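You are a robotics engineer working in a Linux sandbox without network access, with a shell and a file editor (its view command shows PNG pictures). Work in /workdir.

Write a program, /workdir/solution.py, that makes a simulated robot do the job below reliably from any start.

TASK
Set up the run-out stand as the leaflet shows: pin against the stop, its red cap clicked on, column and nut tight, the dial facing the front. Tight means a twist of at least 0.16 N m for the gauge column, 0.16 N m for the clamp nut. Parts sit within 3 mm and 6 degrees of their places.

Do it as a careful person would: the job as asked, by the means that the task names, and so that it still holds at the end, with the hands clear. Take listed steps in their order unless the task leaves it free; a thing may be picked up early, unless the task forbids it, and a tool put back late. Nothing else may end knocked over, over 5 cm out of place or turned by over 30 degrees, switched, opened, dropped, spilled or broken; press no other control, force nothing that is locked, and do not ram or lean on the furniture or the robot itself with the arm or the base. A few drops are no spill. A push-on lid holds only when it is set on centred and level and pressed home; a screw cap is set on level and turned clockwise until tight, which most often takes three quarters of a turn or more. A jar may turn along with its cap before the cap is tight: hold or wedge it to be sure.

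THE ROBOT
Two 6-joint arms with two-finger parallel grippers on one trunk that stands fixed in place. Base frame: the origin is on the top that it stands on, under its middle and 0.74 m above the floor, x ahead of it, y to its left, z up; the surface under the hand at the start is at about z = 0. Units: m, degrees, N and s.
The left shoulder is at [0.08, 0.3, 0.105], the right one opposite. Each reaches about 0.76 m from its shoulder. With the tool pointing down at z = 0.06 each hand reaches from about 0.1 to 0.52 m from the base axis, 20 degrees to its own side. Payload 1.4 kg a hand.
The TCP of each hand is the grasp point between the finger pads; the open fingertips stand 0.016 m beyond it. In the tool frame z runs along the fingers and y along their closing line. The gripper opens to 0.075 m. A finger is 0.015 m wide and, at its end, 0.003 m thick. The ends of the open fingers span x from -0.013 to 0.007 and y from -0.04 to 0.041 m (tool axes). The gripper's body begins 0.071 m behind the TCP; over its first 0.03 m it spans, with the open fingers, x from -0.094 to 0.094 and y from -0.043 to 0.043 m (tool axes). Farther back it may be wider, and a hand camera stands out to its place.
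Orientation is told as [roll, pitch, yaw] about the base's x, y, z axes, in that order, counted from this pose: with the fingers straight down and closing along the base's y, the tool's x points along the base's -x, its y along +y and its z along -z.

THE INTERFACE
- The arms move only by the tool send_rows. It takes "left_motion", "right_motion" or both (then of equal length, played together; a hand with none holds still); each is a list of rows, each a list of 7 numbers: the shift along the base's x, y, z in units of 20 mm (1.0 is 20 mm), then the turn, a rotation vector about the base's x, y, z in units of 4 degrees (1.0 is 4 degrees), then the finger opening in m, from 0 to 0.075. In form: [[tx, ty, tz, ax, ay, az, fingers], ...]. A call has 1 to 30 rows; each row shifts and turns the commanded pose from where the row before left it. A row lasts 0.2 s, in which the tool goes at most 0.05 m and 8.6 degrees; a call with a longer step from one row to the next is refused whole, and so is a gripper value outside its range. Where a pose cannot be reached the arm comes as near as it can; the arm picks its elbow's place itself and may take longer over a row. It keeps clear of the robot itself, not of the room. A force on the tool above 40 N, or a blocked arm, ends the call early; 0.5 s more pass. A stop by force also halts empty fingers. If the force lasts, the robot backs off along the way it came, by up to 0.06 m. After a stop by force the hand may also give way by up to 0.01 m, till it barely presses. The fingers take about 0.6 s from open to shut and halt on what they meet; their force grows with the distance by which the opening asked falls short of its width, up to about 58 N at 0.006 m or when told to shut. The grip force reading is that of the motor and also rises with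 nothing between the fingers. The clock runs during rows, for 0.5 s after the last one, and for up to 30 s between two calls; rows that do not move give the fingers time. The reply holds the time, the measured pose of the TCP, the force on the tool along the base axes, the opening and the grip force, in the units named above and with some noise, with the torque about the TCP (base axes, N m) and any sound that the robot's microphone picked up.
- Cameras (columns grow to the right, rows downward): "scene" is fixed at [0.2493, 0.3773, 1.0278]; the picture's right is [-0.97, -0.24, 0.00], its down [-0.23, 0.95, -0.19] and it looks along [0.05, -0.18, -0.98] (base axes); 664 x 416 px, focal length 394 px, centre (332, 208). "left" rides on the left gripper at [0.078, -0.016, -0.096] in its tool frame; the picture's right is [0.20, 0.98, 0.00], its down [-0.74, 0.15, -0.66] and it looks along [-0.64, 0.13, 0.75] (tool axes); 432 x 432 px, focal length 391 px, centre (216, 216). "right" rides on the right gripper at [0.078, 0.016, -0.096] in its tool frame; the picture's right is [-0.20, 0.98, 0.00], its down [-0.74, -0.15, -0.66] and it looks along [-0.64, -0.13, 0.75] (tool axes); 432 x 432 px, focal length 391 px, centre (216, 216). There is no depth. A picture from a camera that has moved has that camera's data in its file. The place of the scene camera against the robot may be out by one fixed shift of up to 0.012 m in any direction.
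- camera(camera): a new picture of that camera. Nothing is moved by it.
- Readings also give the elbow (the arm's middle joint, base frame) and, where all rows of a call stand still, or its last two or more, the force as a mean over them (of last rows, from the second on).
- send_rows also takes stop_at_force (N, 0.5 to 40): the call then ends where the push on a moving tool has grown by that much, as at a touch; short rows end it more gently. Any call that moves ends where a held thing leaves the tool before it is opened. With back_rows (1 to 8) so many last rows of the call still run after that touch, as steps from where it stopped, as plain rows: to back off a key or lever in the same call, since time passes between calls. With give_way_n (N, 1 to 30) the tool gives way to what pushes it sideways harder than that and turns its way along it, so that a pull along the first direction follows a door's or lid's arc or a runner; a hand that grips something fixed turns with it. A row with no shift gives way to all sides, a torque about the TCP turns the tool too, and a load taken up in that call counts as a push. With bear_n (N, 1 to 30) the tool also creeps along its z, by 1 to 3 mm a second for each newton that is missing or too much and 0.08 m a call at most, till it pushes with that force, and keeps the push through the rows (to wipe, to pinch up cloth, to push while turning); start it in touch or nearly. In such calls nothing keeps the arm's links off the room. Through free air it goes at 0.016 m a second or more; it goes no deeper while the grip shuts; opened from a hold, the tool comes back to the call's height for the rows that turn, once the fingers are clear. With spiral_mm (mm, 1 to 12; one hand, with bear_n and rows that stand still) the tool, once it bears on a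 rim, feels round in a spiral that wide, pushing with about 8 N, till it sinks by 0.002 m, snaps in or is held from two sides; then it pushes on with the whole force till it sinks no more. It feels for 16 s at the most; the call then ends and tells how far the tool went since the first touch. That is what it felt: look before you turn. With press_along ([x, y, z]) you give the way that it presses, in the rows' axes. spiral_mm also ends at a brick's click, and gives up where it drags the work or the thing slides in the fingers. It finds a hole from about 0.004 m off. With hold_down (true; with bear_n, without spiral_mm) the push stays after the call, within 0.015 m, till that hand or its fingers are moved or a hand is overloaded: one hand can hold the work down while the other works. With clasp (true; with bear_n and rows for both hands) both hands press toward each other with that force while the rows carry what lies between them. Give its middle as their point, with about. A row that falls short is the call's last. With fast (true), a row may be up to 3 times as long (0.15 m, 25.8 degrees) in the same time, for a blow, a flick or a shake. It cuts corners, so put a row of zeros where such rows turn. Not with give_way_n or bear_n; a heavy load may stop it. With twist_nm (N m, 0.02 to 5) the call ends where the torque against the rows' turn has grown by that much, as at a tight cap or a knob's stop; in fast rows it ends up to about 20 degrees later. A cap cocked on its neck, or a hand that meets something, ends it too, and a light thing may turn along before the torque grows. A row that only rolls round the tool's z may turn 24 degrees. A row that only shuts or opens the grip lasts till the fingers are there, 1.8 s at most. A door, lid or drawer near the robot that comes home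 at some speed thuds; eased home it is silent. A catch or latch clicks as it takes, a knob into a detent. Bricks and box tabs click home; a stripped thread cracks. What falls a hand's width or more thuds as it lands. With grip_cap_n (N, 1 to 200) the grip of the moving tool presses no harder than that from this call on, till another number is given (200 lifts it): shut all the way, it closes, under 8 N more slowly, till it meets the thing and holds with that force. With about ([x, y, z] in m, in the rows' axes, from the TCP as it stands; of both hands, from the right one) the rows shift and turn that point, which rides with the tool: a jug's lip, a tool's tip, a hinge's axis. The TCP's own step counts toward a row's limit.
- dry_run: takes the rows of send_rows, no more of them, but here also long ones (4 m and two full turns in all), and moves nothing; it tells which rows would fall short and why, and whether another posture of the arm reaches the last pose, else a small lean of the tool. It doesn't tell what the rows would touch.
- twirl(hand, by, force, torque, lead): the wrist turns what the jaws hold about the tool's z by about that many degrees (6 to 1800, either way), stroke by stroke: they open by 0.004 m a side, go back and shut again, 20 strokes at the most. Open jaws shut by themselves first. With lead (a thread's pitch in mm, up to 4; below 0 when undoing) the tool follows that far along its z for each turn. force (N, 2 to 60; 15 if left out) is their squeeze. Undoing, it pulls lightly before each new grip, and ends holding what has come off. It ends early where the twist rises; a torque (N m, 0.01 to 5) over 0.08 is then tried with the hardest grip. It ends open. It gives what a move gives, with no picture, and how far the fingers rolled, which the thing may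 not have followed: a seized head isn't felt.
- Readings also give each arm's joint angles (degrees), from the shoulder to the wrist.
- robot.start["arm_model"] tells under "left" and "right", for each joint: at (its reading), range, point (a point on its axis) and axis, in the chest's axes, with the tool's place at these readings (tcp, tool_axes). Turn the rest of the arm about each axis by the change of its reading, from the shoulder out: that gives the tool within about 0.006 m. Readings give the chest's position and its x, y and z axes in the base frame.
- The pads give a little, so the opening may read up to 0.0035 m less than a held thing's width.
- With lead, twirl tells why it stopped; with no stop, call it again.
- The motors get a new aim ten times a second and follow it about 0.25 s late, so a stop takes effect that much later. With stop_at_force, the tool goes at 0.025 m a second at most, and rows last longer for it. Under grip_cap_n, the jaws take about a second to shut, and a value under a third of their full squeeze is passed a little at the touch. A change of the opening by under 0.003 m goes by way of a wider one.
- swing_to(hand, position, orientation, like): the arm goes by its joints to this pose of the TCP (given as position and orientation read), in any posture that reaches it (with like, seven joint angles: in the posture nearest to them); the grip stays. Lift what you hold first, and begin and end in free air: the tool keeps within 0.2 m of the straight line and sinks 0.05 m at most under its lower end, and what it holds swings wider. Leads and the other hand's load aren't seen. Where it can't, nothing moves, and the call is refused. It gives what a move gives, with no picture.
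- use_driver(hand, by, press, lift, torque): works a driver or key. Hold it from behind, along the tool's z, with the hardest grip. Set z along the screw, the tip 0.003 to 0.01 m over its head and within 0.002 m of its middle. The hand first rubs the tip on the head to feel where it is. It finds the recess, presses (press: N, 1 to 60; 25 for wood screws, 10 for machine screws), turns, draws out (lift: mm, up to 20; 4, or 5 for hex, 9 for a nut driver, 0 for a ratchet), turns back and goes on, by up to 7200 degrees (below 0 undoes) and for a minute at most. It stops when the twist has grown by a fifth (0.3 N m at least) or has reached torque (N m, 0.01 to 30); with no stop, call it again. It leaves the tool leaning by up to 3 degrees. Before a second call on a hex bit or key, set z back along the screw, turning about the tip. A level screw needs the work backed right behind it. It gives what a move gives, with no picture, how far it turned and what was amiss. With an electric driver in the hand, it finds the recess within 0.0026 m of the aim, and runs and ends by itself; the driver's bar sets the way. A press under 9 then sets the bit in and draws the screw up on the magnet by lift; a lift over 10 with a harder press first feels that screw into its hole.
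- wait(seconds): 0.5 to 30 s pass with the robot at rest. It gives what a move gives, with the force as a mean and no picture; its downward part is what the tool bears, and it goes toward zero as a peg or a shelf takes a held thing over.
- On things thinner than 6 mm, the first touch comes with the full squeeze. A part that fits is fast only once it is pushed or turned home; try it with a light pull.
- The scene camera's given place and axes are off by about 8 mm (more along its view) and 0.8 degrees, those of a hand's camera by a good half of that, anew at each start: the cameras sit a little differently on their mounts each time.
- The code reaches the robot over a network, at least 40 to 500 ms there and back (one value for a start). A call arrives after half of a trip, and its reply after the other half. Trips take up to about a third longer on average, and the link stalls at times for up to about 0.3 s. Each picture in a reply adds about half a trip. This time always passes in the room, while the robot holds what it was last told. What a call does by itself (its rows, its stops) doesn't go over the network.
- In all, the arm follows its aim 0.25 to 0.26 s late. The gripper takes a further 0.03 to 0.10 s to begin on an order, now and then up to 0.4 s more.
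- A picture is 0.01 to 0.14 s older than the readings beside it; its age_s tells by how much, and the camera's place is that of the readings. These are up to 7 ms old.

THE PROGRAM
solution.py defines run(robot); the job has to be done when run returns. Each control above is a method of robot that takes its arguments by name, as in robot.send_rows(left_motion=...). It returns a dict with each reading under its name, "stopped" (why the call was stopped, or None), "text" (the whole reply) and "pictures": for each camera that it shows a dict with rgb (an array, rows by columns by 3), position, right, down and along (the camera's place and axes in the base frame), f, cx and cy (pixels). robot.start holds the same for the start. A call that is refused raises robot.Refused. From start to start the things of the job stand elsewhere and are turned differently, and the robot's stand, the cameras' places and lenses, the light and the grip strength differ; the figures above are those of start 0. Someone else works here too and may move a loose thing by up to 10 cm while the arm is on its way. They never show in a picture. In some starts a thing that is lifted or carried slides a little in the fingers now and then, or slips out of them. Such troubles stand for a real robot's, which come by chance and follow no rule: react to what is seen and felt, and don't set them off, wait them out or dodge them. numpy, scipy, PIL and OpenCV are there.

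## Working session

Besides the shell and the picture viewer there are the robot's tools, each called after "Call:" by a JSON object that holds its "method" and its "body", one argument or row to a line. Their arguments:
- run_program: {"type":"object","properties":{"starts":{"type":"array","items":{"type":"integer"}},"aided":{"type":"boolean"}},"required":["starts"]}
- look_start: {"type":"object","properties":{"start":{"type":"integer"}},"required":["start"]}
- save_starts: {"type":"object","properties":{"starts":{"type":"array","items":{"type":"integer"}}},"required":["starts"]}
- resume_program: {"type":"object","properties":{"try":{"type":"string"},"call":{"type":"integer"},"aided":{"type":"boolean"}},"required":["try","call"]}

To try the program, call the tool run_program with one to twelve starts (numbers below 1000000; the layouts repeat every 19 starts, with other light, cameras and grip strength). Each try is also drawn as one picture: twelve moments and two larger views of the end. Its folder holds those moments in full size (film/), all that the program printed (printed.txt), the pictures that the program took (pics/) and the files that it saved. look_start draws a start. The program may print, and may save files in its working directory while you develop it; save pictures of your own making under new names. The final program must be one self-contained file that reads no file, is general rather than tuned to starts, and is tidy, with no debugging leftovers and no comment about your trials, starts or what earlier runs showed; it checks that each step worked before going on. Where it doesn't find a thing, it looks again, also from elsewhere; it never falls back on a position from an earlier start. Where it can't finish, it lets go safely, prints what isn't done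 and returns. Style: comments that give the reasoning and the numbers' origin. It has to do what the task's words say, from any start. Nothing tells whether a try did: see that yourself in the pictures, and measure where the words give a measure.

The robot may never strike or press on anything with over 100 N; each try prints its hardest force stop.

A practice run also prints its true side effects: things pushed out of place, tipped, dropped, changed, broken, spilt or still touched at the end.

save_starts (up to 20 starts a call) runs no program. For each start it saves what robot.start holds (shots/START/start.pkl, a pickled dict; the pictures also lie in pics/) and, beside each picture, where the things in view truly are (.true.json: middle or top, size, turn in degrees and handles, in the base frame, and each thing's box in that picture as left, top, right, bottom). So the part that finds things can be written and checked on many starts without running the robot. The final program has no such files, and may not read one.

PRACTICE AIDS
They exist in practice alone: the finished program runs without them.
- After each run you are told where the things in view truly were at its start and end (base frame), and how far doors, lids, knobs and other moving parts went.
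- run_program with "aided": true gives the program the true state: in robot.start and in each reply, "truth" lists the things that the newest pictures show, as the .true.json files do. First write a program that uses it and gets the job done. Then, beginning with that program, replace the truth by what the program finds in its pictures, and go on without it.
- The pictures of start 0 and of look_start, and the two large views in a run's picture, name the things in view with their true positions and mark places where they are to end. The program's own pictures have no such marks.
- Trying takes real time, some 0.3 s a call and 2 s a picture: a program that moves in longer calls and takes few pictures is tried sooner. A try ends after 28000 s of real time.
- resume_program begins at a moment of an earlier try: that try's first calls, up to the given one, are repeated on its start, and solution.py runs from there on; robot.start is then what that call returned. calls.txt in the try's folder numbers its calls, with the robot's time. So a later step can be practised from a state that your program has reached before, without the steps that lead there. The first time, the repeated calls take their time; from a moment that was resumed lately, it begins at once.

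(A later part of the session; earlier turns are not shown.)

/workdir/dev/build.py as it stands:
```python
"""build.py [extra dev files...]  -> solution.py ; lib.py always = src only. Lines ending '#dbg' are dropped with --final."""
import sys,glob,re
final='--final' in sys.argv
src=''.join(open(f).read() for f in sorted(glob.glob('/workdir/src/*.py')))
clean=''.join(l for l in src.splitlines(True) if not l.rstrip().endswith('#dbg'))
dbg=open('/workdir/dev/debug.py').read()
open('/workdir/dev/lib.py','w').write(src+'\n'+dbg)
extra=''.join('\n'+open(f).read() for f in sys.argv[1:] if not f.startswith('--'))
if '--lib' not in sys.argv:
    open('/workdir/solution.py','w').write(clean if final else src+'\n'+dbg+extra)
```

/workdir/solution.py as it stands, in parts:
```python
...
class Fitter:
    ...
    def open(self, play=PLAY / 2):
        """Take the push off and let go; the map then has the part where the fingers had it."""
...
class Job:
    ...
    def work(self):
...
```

```bash
cd /workdir; python - <<'E'
import glob
fs=sorted(glob.glob('src/*.py'))
for i,f in enumerate(fs):
    s=open(f).read().strip('\n')+'\n'
    if i: s='\n\n'+s
    else: s='''"""Sets up the run-out stand in the leaflet's order, with the arm that is nearer to the work.

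Things are found by fitting edge models to the hand camera's pictures. The arm's readings are some degrees
off, so all sightings go into one least-squares map that also holds the arm's errors, and each part is lined up
with its place in a picture that shows both. A part counts as fitted only once it is seen at its place; what
slips, falls or is moved is looked for anew.
"""
'''+s
    open(f,'w').write(s)
E
python dev/build.py --final; sed -n 1526,2010p solution.py; python dev/build.py
```

```text
def guesses(view, eye, kind, stances, floor, known, wanted, count=5):
    """Rough poses of a thing that lies on a level floor, where a picture shows something not yet known.

    wanted tells for points whether the thing's middle may be there. Gives (score, pose, how rough in metres).
    """
    free = cv2.dilate(view.cover(known, inv(eye)) | view.blind, np.ones((7, 7))) == 0
    paint = (free & (view.colours == kind.colour)).astype(np.float32)
    seeds = cv2.blur(paint, (9, 9)) > 0.3
    if not floor:       # the room beyond the mat is grey too
        seeds &= cv2.blur((view.colours == MAT).astype(np.float32), (31, 31)) > 0.2
    rows, columns = np.nonzero(seeds)
    height = floor + np.mean([apply(stance, kind.middle)[2] for stance, _ in stances])
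    rays = view.rays(np.c_[columns, rows]) @ eye[:3, :3].T
    spots = eye[:3, 3] + rays * ((eye[2, 3] - height) / np.maximum(-rays[:, 2:], 1e-3))
    spots = spots[wanted(spots)] if len(spots) else spots
    found = []
    while len(spots) > 8:       # patch by patch, as the outline changes with the side from which it is seen
        patch = np.linalg.norm(spots - spots[0], axis=1) < 2 * kind.radius + 0.03
        seeds, spots = spots[patch], spots[~patch]
        if len(seeds) > 8:
            found += _search_patch(view, eye, kind, stances, floor, seeds, view.field * free[..., None], paint)
    best = []
    for guess in sorted(found, key=lambda guess: -guess[0]):
        if len(best) < count and not any(alike(kind, guess[1], other[1], 3 * guess[2]) for other in best):
            best.append(guess)
    return best


def _search_patch(view, eye, kind, stances, floor, seeds, field, paint):
    """The best place near the seeds for each stance and heading, by the picture's edges and colour."""
    to_camera, centre = inv(eye), seeds.mean(0) * [1, 1, 0] + floor * Z
    pixel = max(apply(to_camera, centre)[2], 0.05) / view.f
    step = max(1.8 * pixel, kind.radius / 16)
    field, paint = (cv2.GaussianBlur(image, (0, 0), 0.75 * step / pixel) for image in (field, paint))
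    # Steel shows its colour only in places, so the middle may lie some way from any seed.
    reach = round(0.6 * kind.radius / step)
    cells = ((seeds - centre)[:, :2] / step).round().astype(int)
    corner = cells.min(0) - reach
    grid = np.zeros(cells.max(0) - corner + reach + 1, np.uint8)
    grid[tuple((cells - corner).T)] = 1
    cells = np.argwhere(cv2.dilate(grid, cv2.getStructuringElement(cv2.MORPH_ELLIPSE, (2 * reach + 1,) * 2))) + corner
    shifts = np.c_[cells * step, np.zeros(len(cells))]
    seen_shifts = (shifts @ eye[:3, :3]).astype(np.float32)[:, None]
    found = []
    for stance, period in stances:
        across = np.linalg.norm(apply(stance, kind.shape.edges[:, :3])[:, :2], axis=1).max()
        for heading in np.arange(0, period, 1.5 * step / across / DEG) if period > 360 / ROUND else [0]:
            pose = frame(about(Z, heading), centre) @ stance
            points, normals, weights = (a[::1 + len(a) // 90] for a in view.silhouette(kind.shape, to_camera @ pose))
            if len(points) < 6:     # it would lie behind the camera
                continue
            edge = apply(to_camera @ pose, points).astype(np.float32)
            inside = (0.6 * edge[::6] + 0.4 * apply(to_camera @ pose, kind.middle)).astype(np.float32)
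            scores = agreement(field, view.pixels(edge + seen_shifts), normals, weights)
            scores += 0.1 * sample(paint, view.pixels(inside + seen_shifts)).mean(1)
            found.append((scores.max(), shifted(pose, shifts[scores.argmax()]), step))
    return found


def alike(kind, A, B, within):
    """Whether two poses of a thing put all its points in the same places, but for its symmetry."""
    D = inv(A) @ B @ kind.turns
    shift = np.linalg.norm(D[:, :3, :3] @ kind.middle + D[:, :3, 3] - kind.middle, axis=1)
    swing = np.sqrt(np.maximum(0, 3 - np.trace(D[:, :3, :3], axis1=1, axis2=2))) - 0.13 * (len(kind.turns) >= ROUND)
    return (shift + kind.radius * np.maximum(swing, 0)).min() < within


def right_colours(view, kind, seen):
    """Whether a thing at a pose in the camera's frame has its own colour.

    A dial shows its white face or its dark back, the cap its plain top or its dark hole.
    """
    if kind is DIAL:
        hub = apply(seen, MM * DIAL_HUB * Z)
        front = unit(hub) @ seen[:3, 1]
        disc = apply(seen, MM * np.array([(x, -9.6 * np.sign(front), DIAL_HUB + z) for x in (-12, 12) for z in (-12, 12)]))
        if abs(front) < 0.25 or not view.shows(hub, -0.02) or sample(view.blind, view.pixels(disc)[None]).any():
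            return True
        light = np.median(view.tone[(view.colours == MAT) | (view.blind == 0)])
        return (np.median(sample(view.tone, view.pixels(disc)[None])) > 0.9 * light) == (front > 0)
    if kind is CAP and abs(unit(seen[:3, 3]) @ seen[:3, 2]) > 0.5:
        open_end = seen[:3, 3] @ seen[:3, 2] > 0
        face = [(x, y, 0 if open_end else 16.6) for x, y in ((0, 0), (10, 0), (-10, 0), (0, 10), (0, -10))]
        middle, *round_it = sample(view.tone[..., 0].copy(), view.pixels(apply(seen, MM * np.array(face)))[None])[0]
        if (middle < 0.7 * np.median(round_it)) != open_end:
            return False
    colours = view.colours[view.cover(kind.shape, seen) > view.blind]
    return kind.colour == GREY or (colours == kind.colour).sum() > 0.35 * len(colours)


def in_scene(view, kind, known, feet):
    """The best fit of a large thing in the scene camera's picture, if it is a sure one."""
    eye, fits = camera_pose(view.picture), []

    def wanted(spots):
        return (spots[:, 0] > 0) & (np.linalg.norm(spots[:, None] - feet, axis=2).min(1) < 0.3 + 1.8 * kind.radius)

    for _, pose, rough in guesses(view, eye, kind, kind.stances, 0, known, wanted, 8):
        fits.append(view.match(kind.shape, inv(eye) @ pose, doubt([rough / MM, rough / MM, 8], [0.8, 0.8, 3]),
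                               Shape().fill(known, inv(eye)), 2))
    fits = [(fit.score * fit.length / (fit.length + 60), fit.pose) for fit in fits if fit]
    belief, seen = max(fits, key=lambda fit: fit[0], default=(0, None))
    if belief > Bench.GOOD:
        pose = eye @ seen
        return frame(about(Z, bearing(pose[:3, 0])), pose[:3, 3] * [1, 1, 0])


# belief: the share of its edge that was found, less for a part view; pairs: of views and matches, best first.
Fit = namedtuple('Fit', 'belief pose option pairs')


class Finder:
    """Puts things on the map, at first and again after they have moved."""
    REACH = 0.66        # farther from its foot the arm can take nothing up
    # Joints 2 to 6 for looking round with the hand well above the parts: by the foot, mid-table and far out.
    CLOSE, NEAR, FAR = DEG * np.array([-35, 100, 99, -10, 110]), Hand.DRAWN_IN, DEG * np.array([-5, 74, 99, 0, 0])

    def __init__(self, bench, middle):
        self.bench, self.hand, self.survey = bench, bench.hand, bench.survey
        self.heading = bearing(middle - self.hand.arm.foot)

    def _fit(self, view, thing, pose, covariance):
        return view.match(thing.kind.shape, inv(self.survey.camera(view.q)) @ pose,
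                          covariance + self.survey.view_doubt(view.q, pose), self.bench.screens(view, [thing]), 2)

    def _best_views(self, views, thing, pose):
        """Up to three pictures that show most of a thing at a pose, and largest."""
        def worth(view):
            seen = inv(self.survey.camera(view.q)) @ pose
            if not view.shows(apply(seen, thing.kind.middle), thing.kind.radius):
                return 0
            return view.trace(thing.kind.shape, seen, self.bench.screens(view, [thing]))[2].sum() / np.linalg.norm(seen[:3, 3])

        worths = [worth(view) for view in views]
        return [views[i] for i in np.argsort(worths)[::-1][:3] if worths[i] > 0.3 * max(worths)]

    def rank(self, thing, options, views):
        """The fits that the pictures bear out near some rough poses, best first."""
        kind, fits = thing.kind, []
        for pose, covariance in options:
            showing = self._best_views(views, thing, pose)
            first = showing and self._fit(showing[0], thing, pose, covariance)
            if not first or first.score < Bench.GOOD - 0.05:
                continue
            fitted = self.survey.camera(showing[0].q) @ first.pose
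            if any(alike(kind, fitted, fit.pose, 0.002) for fit in fits):
                continue
            # The other pictures have to show it at a pose that agrees with the first.
            left = np.linalg.inv(np.linalg.inv(covariance) + 0.05 * first.H) + self.survey.view_doubt(showing[0].q, fitted)
            matches = [first] + [self._fit(view, thing, fitted, left) for view in showing[1:]]
            pairs = sorted([pair for pair in zip(showing, matches) if pair[1]], key=lambda pair: -pair[1].score)
            # A short piece of edge fits nearly anywhere, so it takes a good part of the whole to convince.
            found = sum(m.score * m.length * (1 if right_colours(view, kind, m.pose) else 0.6) for view, m in pairs)
            belief = found / (sum(m.length for _, m in pairs) + 0.2 * View.silhouette(kind.shape, first.pose)[2].sum())
            belief -= 0.06 * sum(other is thing and alike(kind, fitted, phantom, 0.008) for other, phantom in self.bench.phantoms)
            fits.append(Fit(belief - 0.03 * (fitted[2, 2] < 0.9), fitted, (pose, covariance), pairs))
        fits.sort(key=lambda fit: -fit.belief)
        return [fit for fit in fits if fit.belief > Bench.GOOD - 0.05]

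    def choose(self, thing, options_in, views, least):
        """Put a thing on the map where the pictures show it; options_in gives rough poses for some pictures.

        What is faint, cut off or far away may be something else, so the hand goes and takes a closer look.
        """
        def convinces(fit, least):
            return fit.belief > least and min(np.linalg.norm(match.pose[:3, 3]) for _, match in fit.pairs) < 0.47

        def ranked(views, *options):
            views = [self.bench.unexplained(view, thing) for view in views]
            return self.rank(thing, [*options, *options_in(views)], views)

        fits, seen = ranked(views), []
        best = fits[0] if fits and convinces(fits[0], 0.64) else None
        for fit in fits:
            middle = apply(fit.pose, thing.kind.middle)
            if not best and len(seen) < 2 and all(np.linalg.norm(middle - other) > 0.05 for other in seen):
                seen.append(middle)
                close = list(filter(None, [self.bench.inspect(middle, side, 40, 0.19 + thing.kind.radius) for side in (-40, 40)]))
                views += close
                closer = ranked(close, fit.option) if close else [fit]
                best = closer[0] if closer and convinces(closer[0], least) else None
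        if best:
            (view, match), *others = best.pairs
            self.bench.enter(thing, *best.option)
            self.survey.add(thing.key, view.q, match)
            for view, _ in others:
                self.bench.sight(view, thing)
            if thing.kind in TELLTALES and not self.bench.sunk(thing):
                self.orient(thing, best.pairs)
        return bool(best)

    def orient(self, thing, pairs):
        """Make sure which way round a part lies, if need be by a close look at each end."""
        bench, pose, reverse = self.bench, self.bench.pose(thing), TELLTALES[thing.kind][1]
        evidence, end = sum(bench.way_round(view, thing, match.pose) for view, match in pairs), TELLTALES[thing.kind][0].edges[-1, :3]
        for heading, turned in itertools.product((0, 60), (pose, pose @ reverse)):
            view = abs(evidence) < 15 and bench.inspect(apply(turned, end), heading, 25, 0.17)
            match = view and bench.sight(view, thing, bench.FAINT)
            evidence += bench.way_round(view, thing, match.pose) if match else 0
        if evidence < 0:
            bench.enter(thing, bench.pose(thing) @ reverse, doubt(2, 1))

    def on_floors(self, thing, views, stances, near, within, floors=((0, None),), lean=0.3, thorough=False):
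        """Rough poses of a thing that are worth a closer fit; a floor is a height and the thing that it is the top of.

        Only a thorough search takes in the arm's foot plate, whose edges are easily taken for a part's.
        """
        found, options = [], []
        for floor, under in floors:
            def wanted(spots, floor=floor, under=under):
                ok = np.linalg.norm((spots - near)[:, :2], axis=1) < within
                if under:
                    ok &= under.kind.shape.distance(apply(inv(self.bench.pose(under)), spots * [1, 1, 0] + 0.8 * floor * Z)) < 0
                return ok

            known = self.bench.obstacles([thing, under]).fill(Shape() if thorough else FOOT_PLATE, frame(p=self.hand.arm.foot))
            for view in views:
                found += guesses(view, self.survey.camera(view.q), thing.kind, stances, floor, known, wanted, 4 + len(stances))
        for _, pose, rough in sorted(found, key=lambda guess: -guess[0]):
            if len(options) < min(8 + 3 * len(stances), 40) and not any(alike(thing.kind, pose, other, 2 * rough) for other, _ in options):
                spread = doubt([1.5 * rough / MM, 1.5 * rough / MM, 0.3 + 0.6 * lean], [lean, lean, 4])
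                to_part = carried(frame(pose[:3, :3], -pose[:3, :3] @ thing.kind.middle))
                options.append((pose, to_part @ spread @ to_part.T))
        return options

    def in_holder(self, thing):
        """The poses that a part can have in its hole of the holder, whichever way round that stands."""
        if thing.kind not in HOLES:
            return []
        x, z = HOLES[thing.kind]
        return [(holder @ turn @ at(x, 0, z, about(Z, heading)), doubt([2, 2, 0.5], [1, 1, 8]))
                for holder in self.bench.poses(HOLDER) for turn in HOLDER.turns
                for heading in (range(0, 360, 30) if thing.kind is DIAL else [0])]

    def upright(self, thing, views, least):
        """Search for a thing that stands as it was laid out."""
        def options_in(views):
            return self.in_holder(thing) or self.on_floors(thing, views, thing.kind.stances[:1], self.hand.arm.foot, self.REACH)

        return self.choose(thing, options_in, views, least)

    def anyhow(self, thing, views, near, within, least, hints=(), lean=0.3, stances=None):
        """Search for a thing that may lie on any side, on the table, the plate or the holder."""
        stances, floors = stances or thing.kind.stances[thing.kind in HOLES:], [(0, None)]
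        for kind, top in ((PLATE, SEAT), (HOLDER, HOLDER_TOP)) if thing.kind.grips else ():
            floors += [(MM * top, other) for other in self.bench.loose(kind)]

        def options_in(views):
            return [*hints, *self.in_holder(thing), *self.on_floors(thing, views, stances, near, within, floors, lean, within == self.REACH)]

        return self.choose(thing, options_in, views, least)

    def sweep(self, posture):
        """Pictures of all the table that the arm can work on; each overlaps two thirds of the last."""
        headings, views = self.heading + np.arange(-72, 73, 18), []
        for heading in headings[::1 if self.hand.q[0] < self.heading * DEG else -1]:
            if self.bench.space().reach(np.r_[heading * DEG, posture]):
                views.append(self.bench.wide_look())
        return views

    def note_spots(self, views):
        """Where a part may be put down: bare mat in some picture, or where a part stands now."""
        bench, disc = self.bench, np.array([0.012 * r * about(Z, a)[:, 0] for r in range(4) for a in range(0, 360, 30)])
        bench.spots = [bench.pose(thing)[:3, 3] * [1, 1, 0] for thing in bench.things if thing.kind.grips and not bench.sunk(thing)]
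        for r, heading in itertools.product((0.23, 0.28, 0.33), self.heading + np.arange(-90, 91, 6)):
            spot = self.hand.arm.foot + r * about(Z, heading)[:, 0]
            for view in views:
                seen = apply(inv(self.survey.camera(view.q)), spot + disc)
                if view.shows(seen[0], -0.045) and (view.colours[tuple(view.pixels(seen).astype(int).T[::-1])] == MAT).all():
                    bench.spots.append(spot)
                    break

    def first(self):
        """Find everything, and learn the arm's errors on the way; False if the work is not for this arm."""
        bench, hand = self.bench, self.hand
        for gap in 0.02, 0.045, OPEN:
            hand.grip(gap)
            hand.seat_camera(hand.look())
        bench.unsure = Shape().block((-900, -900, 0), (900, 900, 95))       # the column is the tallest on the table
        views, scene = self.sweep(self.NEAR), bench.scene()
        if not self.upright(bench.plate, views[len(views) // 2 - 1:][:3], bench.SURE):
            views += self.sweep(self.FAR)
            if not self.upright(bench.plate, views, bench.SURE):
                return False
        if np.linalg.norm(bench.pose(bench.plate)[:3, 3] - hand.arm.foot) > 0.44:
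            return False
        for view, thing in itertools.product(views, bench.loose(LEAFLET)):
            bench.sight(view, thing)
        # Large things go first, so that small ones are not taken for their corners.
        kinds = [HOLDER, STOP, SLEEVE, CAP, ARM, VEE, VEE, COLUMN, NUT, PIN, DIAL, ROD] + [LEAFLET] * (not bench.loose(LEAFLET))
        missing = [Thing(kind) for kind in kinds]
        missing = [thing for thing in missing if thing.kind in HOLES or not self.upright(thing, views, bench.SURE)]
        for holder in bench.poses(HOLDER):
            bench.unsure.fill(Shape().block((-88, -35, 0), (88, 35, 165)), holder)
            views += filter(None, [bench.inspect(holder[:3, 3] + 0.08 * Z, heading, 55, 0.27) for heading in (-35, 35)])
        missing = [thing for thing in missing if thing.kind not in HOLES or not self.upright(thing, views, bench.GOOD - 0.05)]
        for posture in self.CLOSE, self.FAR:
            if missing:
                more = self.sweep(posture)
                missing = [thing for thing in missing if not self.upright(thing, more, bench.SURE)]
                views += more
        missing = [thing for thing in missing if not self.upright(thing, views, bench.GOOD)]
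        for thing in missing:
            if thing.kind is not LEAFLET and not self.anyhow(thing, views, hand.arm.foot, self.REACH, bench.GOOD):
                self.again(thing, bench.pose(bench.plate))
        bench.unsure = Shape()
        self.calibrate(scene)
        self.note_spots(views)
        return True

    def calibrate(self, scene):
        """See the plate from seven sides, which tells the errors of all joints apart; then place the scene camera."""
        bench = self.bench
        for heading, slant, distance, y in ((0, 35, 0.26, 0), (70, 35, 0.22, 0), (60, 55, 0.16, 20), (0, 10, 0.2, 0),
                                            (0, 60, 0.18, -33), (-60, 55, 0.16, 20), (-90, 35, 0.2, 0)):
            view = bench.inspect(apply(bench.pose(bench.plate), MM * np.array([0, y, SEAT])), heading, slant, distance)
            if view and not bench.sight(view, bench.plate):
                self.again(bench.plate, bench.pose(bench.plate))
                scene = bench.scene()
        # The arm's model is tied to where its tool is read at the start, so the error there shifts the map against the mast.
        start = read_pose(self.hand.robot.start, self.hand.side)
        bench.body = robot_body([self.hand, bench.idle], [bench.idle], (self.survey.tool(self.hand.arm.solve(start)) - start)[0, 3])
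        eye, plate = camera_pose(scene.picture), bench.pose(bench.plate)
        match = scene.match(PLATE.shape, inv(eye) @ plate, doubt([20, 20, 10], [0.6, 0.6, 2]), bench.solids([bench.plate], eye))
        if match and match.score > bench.SURE:
            bench.scene_eye = plate @ inv(match.pose)

    def again(self, thing, last, hints=()):
        """Find a thing that has been moved or has fallen: first round its last pose, then everywhere."""
        bench, near, views = self.bench, last[:3, 3] * [1, 1, 0], []
        riders = {other: inv(last) @ bench.pose(other) for other in bench.things if thing.kind is HOLDER and bench.sunk(other)}
        riders.update({other: other.seat for other in bench.fitted() if thing is bench.plate})
        tall = max(corners[:, 2].max() for corners in thing.kind.shape.corners) if thing.kind not in HOLES else 0.03
        bench.unsure = Shape().lathe([(130, 0, 0), (130, tall / MM, 0)], near / MM)
        bench.things = [other for other in bench.things if other is not thing and other not in riders]
        for other, pose in riders.items():
            bench.unsure.fill(other.kind.shape, last @ pose)
        hints = [(pose, doubt(2.5, 3)) for pose in hints]

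        def found():
            for sides in (-30, 30), (-80, 80, 0):
                views.extend(filter(None, [bench.inspect(near + 0.02 * Z, side, 35 if side else 10, 0.28) for side in sides]))
                if self.anyhow(thing, views, near, 0.17, bench.SURE, hints):
                    return True
            if self.anyhow(thing, views, near, 0.17, bench.SURE, lean=8):
                return True
            if thing.kind.grips and self.anyhow(thing, views[:3], near, 0.09, bench.SURE, lean=7, stances=thing.kind.leans):
                return True
            views.extend(self.sweep(self.CLOSE) + self.sweep(self.NEAR) + self.sweep(self.FAR))
            return self.anyhow(thing, views, self.hand.arm.foot, self.REACH, bench.GOOD, hints, 5)

        try:
            if not found():
                raise Setback('the %s is not to be found' % thing.kind.name)
        finally:
            bench.things += riders
            bench.unsure = Shape()
        for other, pose in riders.items():
            if other.seat is None:
                self.choose(other, lambda _, other=other: self.in_holder(other), views, bench.FAINT)


# ---------------------------------------------------------------- picking up and fitting

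BACK = at(0, 0, -45)        # from here the camera sees a part just beyond the fingertips
PLAY = 0.02                 # how much wider than a part the fingers come to it
HOVER = 0.014               # the gap at which a part is first held over its place


def leeway(kind, seat):
    """The covariance of where a fitted part may be."""
    swing = carried(at(0, -STUD) @ seat)[:, 5] * 3 * DEG * (kind in SWINGING)
    return in_axes(doubt(1 + 2.5 * kind.way, 2), seat[:3, :3]) + np.outer(swing, swing)


def give(kind):
    """How far off a fitted part may look. Those in a socket can only lean a little, or else stand 6 mm too high."""
    return 0.003 if kind in (VEE, STOP, ROD, SLEEVE) else 0.002


class Planner:
    """Finds grips that serve at both ends of a carry, and rests for a change of grip where there are none."""
    REGRIP = 5.0        # the cost of one more carry

    def __init__(self, bench, thing, grips):
        self.bench, self.thing, self.kind, self.grips = bench, thing, thing.kind, grips
        self.poses, self.widths, self.liking = map(np.array, zip(*grips))
        self.space = functools.cache(lambda gap: bench.space(min(gap, OPEN), False, [thing]))

    def access(self, place, play, through=True):
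        """For each grip and each turn of the part, what it costs to have the hand on it at a place.

        With through, the way in and out counts too, and whether the camera sees the part from there.
        """
        poses = place.pose @ self.kind.turns @ self.poses[:, None]
        costs, out = np.full(poses.shape[:2], np.inf), (place.depth + HOVER) * place.way
        level = 0.75 if self.kind is ARM else 0.6       # how far the closing line may be from level, as a sine
        for width in set(self.widths):
            space = self.space(width + play)
            ok = (self.widths == width)[:, None] & (poses[..., 2, 2] < 0.1) & (abs(poses[..., 2, 1]) < level)
            costs[ok] = space.cost(poses[ok][:, None])
            ok &= costs < np.inf
            if through and ok.any():
                T, survey = poses[ok], self.bench.survey
                costs[ok] += space.cost(np.stack([shifted(T, out / 2), shifted(T, out), T @ at(0, 0, -22), T @ BACK], 1))
                costs[ok] += 1.5 * space.obstacles.hides(T[:, :3, 3], (T @ BACK @ survey.mount)[:, :3, 3])
                costs[ok] += 0.3 * abs(survey.motor_joints(T)[:, 4:]).sum(1)
        return costs

    def seating(self, goal):
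        """The same for the part's final place; what is screwed on needs room for a long clockwise stroke."""
        costs = self.access(goal, PLAY / 2)
        if self.kind in SCREWED:
            free = self.access(goal, PLAY, False) < 2
            run = np.cumprod([np.roll(free, steps, 1) for steps in range(12)], 0).sum(0)
            costs += np.where(run > 3, 0.7 * (12 - run), np.inf)
        return costs

    def releases(self, rest):
        """The poses in which a part may be let go to come to a rest: just so, a little higher, or leaning."""
        if rest.depth or rest.ends is not None:
            return [rest]
        pose = rest.pose
        places = [rest, rest._replace(pose=shifted(pose, 0.004 * Z), cost=rest.cost + 4, ends=pose)]
        points, middle = apply(pose, np.concatenate(self.kind.shape.corners)), apply(pose, self.kind.balance)
        base = points[points[:, 2] < 0.0015]
        for side in np.r_[pose[:3, :3].T, -pose[:3, :3].T] if len(base) else ():
            edge = base[(base @ side).argmax()]
            reach = (edge - middle) @ side
            # It stays 12 degrees short of tipping over that edge, and its middle falls 2 cm at the most.
            lean = min(np.arctan2(reach, middle[2]) / DEG - 12, np.arctan2(0.02, reach) / DEG, 45)
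            if abs(side[2]) < 0.1 and lean > 8:
                R = about(unit(np.cross(Z, side)), lean)
                leaning = frame(R, edge - R @ edge) @ pose
                lift = -apply(leaning, np.concatenate(self.kind.shape.corners))[:, 2].min()
                places.append(Place(shifted(leaning, lift * Z), cost=rest.cost + 4, ends=pose))
        return places

    def rests(self, setting, loosely):
        """The rests from which the part can get to its place, each at the cost of that.

        With them come the costs of each grip for the next leg. Loosely counts on more than the exact rests.
        """
        rests = self.bench.rests(self.thing)
        holds = np.array([self.access(rest, PLAY).min(1) for rest in rests]).reshape(len(rests), len(self.grips))
        takes, puts = holds + 0.5 * self.liking + self.REGRIP, holds + np.array([rest.cost for rest in rests])[:, None]
        onward, eased = (takes + setting).min(1), set()
        for _ in range(5):      # rests from which the place is reached in one leg, in two, and so on
            for i in [i for i in np.argsort(onward + 50 * np.isin(range(len(rests)), list(eased))) if onward[i] < np.inf][:14 * loosely]:
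                if i not in eased:
                    puts[i] = np.min([self.access(place, PLAY / 2).min(1) + place.cost for place in self.releases(rests[i])], 0)
                    eased.add(i)
            leg = (puts + onward[:, None]).min(0, initial=np.inf)
            onward = np.minimum(onward, (takes + leg).min(1))
        return [rest._replace(cost=rest.cost + cost) for rest, cost in zip(rests, onward) if cost < np.inf], leg

    def setting(self, goal):
        return self.seating(goal).min(1) + self.liking

    def first_leg(self, start, goal):
        """The rests to choose from if the part cannot go straight to its place, and the picks that get it there.

        A pick is a grip, a turn of the part as it lies, and the fingers' play; the best comes first.
        """
        plays, setting = (PLAY, 0.35 * PLAY), self.setting(goal)
        taking = np.array([self.access(start, play) + 3 * (play < PLAY) for play in plays])
        least, rests, leg = taking.min((0, 2)), [], setting
        for loosely, fair in (False, self.REGRIP + 3), (True, 6 * self.REGRIP):
            if (least + leg).min() > fair and least.min() < np.inf:
                places, costs = self.rests(setting, loosely)
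                if (least + costs + 0.5 * self.liking).min() < (least + leg).min():
                    rests, leg = places, costs + 0.5 * self.liking
        if (least + leg).min() == np.inf:       # from somewhere else it may go better
            rests, leg = None, self.liking
        total = taking + leg[:, None]
        order = zip(*np.unravel_index(np.argsort(total, None)[:40], total.shape))
        return rests, [(self.grips[g], self.kind.turns[i], plays[p]) for p, g, i in order if total[p, g, i] < np.inf]

    def pushed(self, point, way):
        """The poses that the part passes on the table while a fingertip takes a point of it along a way."""
        poses, step = [self.bench.pose(self.thing)], way / 6
        for _ in range(6):
            middle = apply(poses[-1], self.kind.balance)
            lever = (apply(poses[-1] @ inv(poses[0]), point) - middle) * [1, 1, 0]
```

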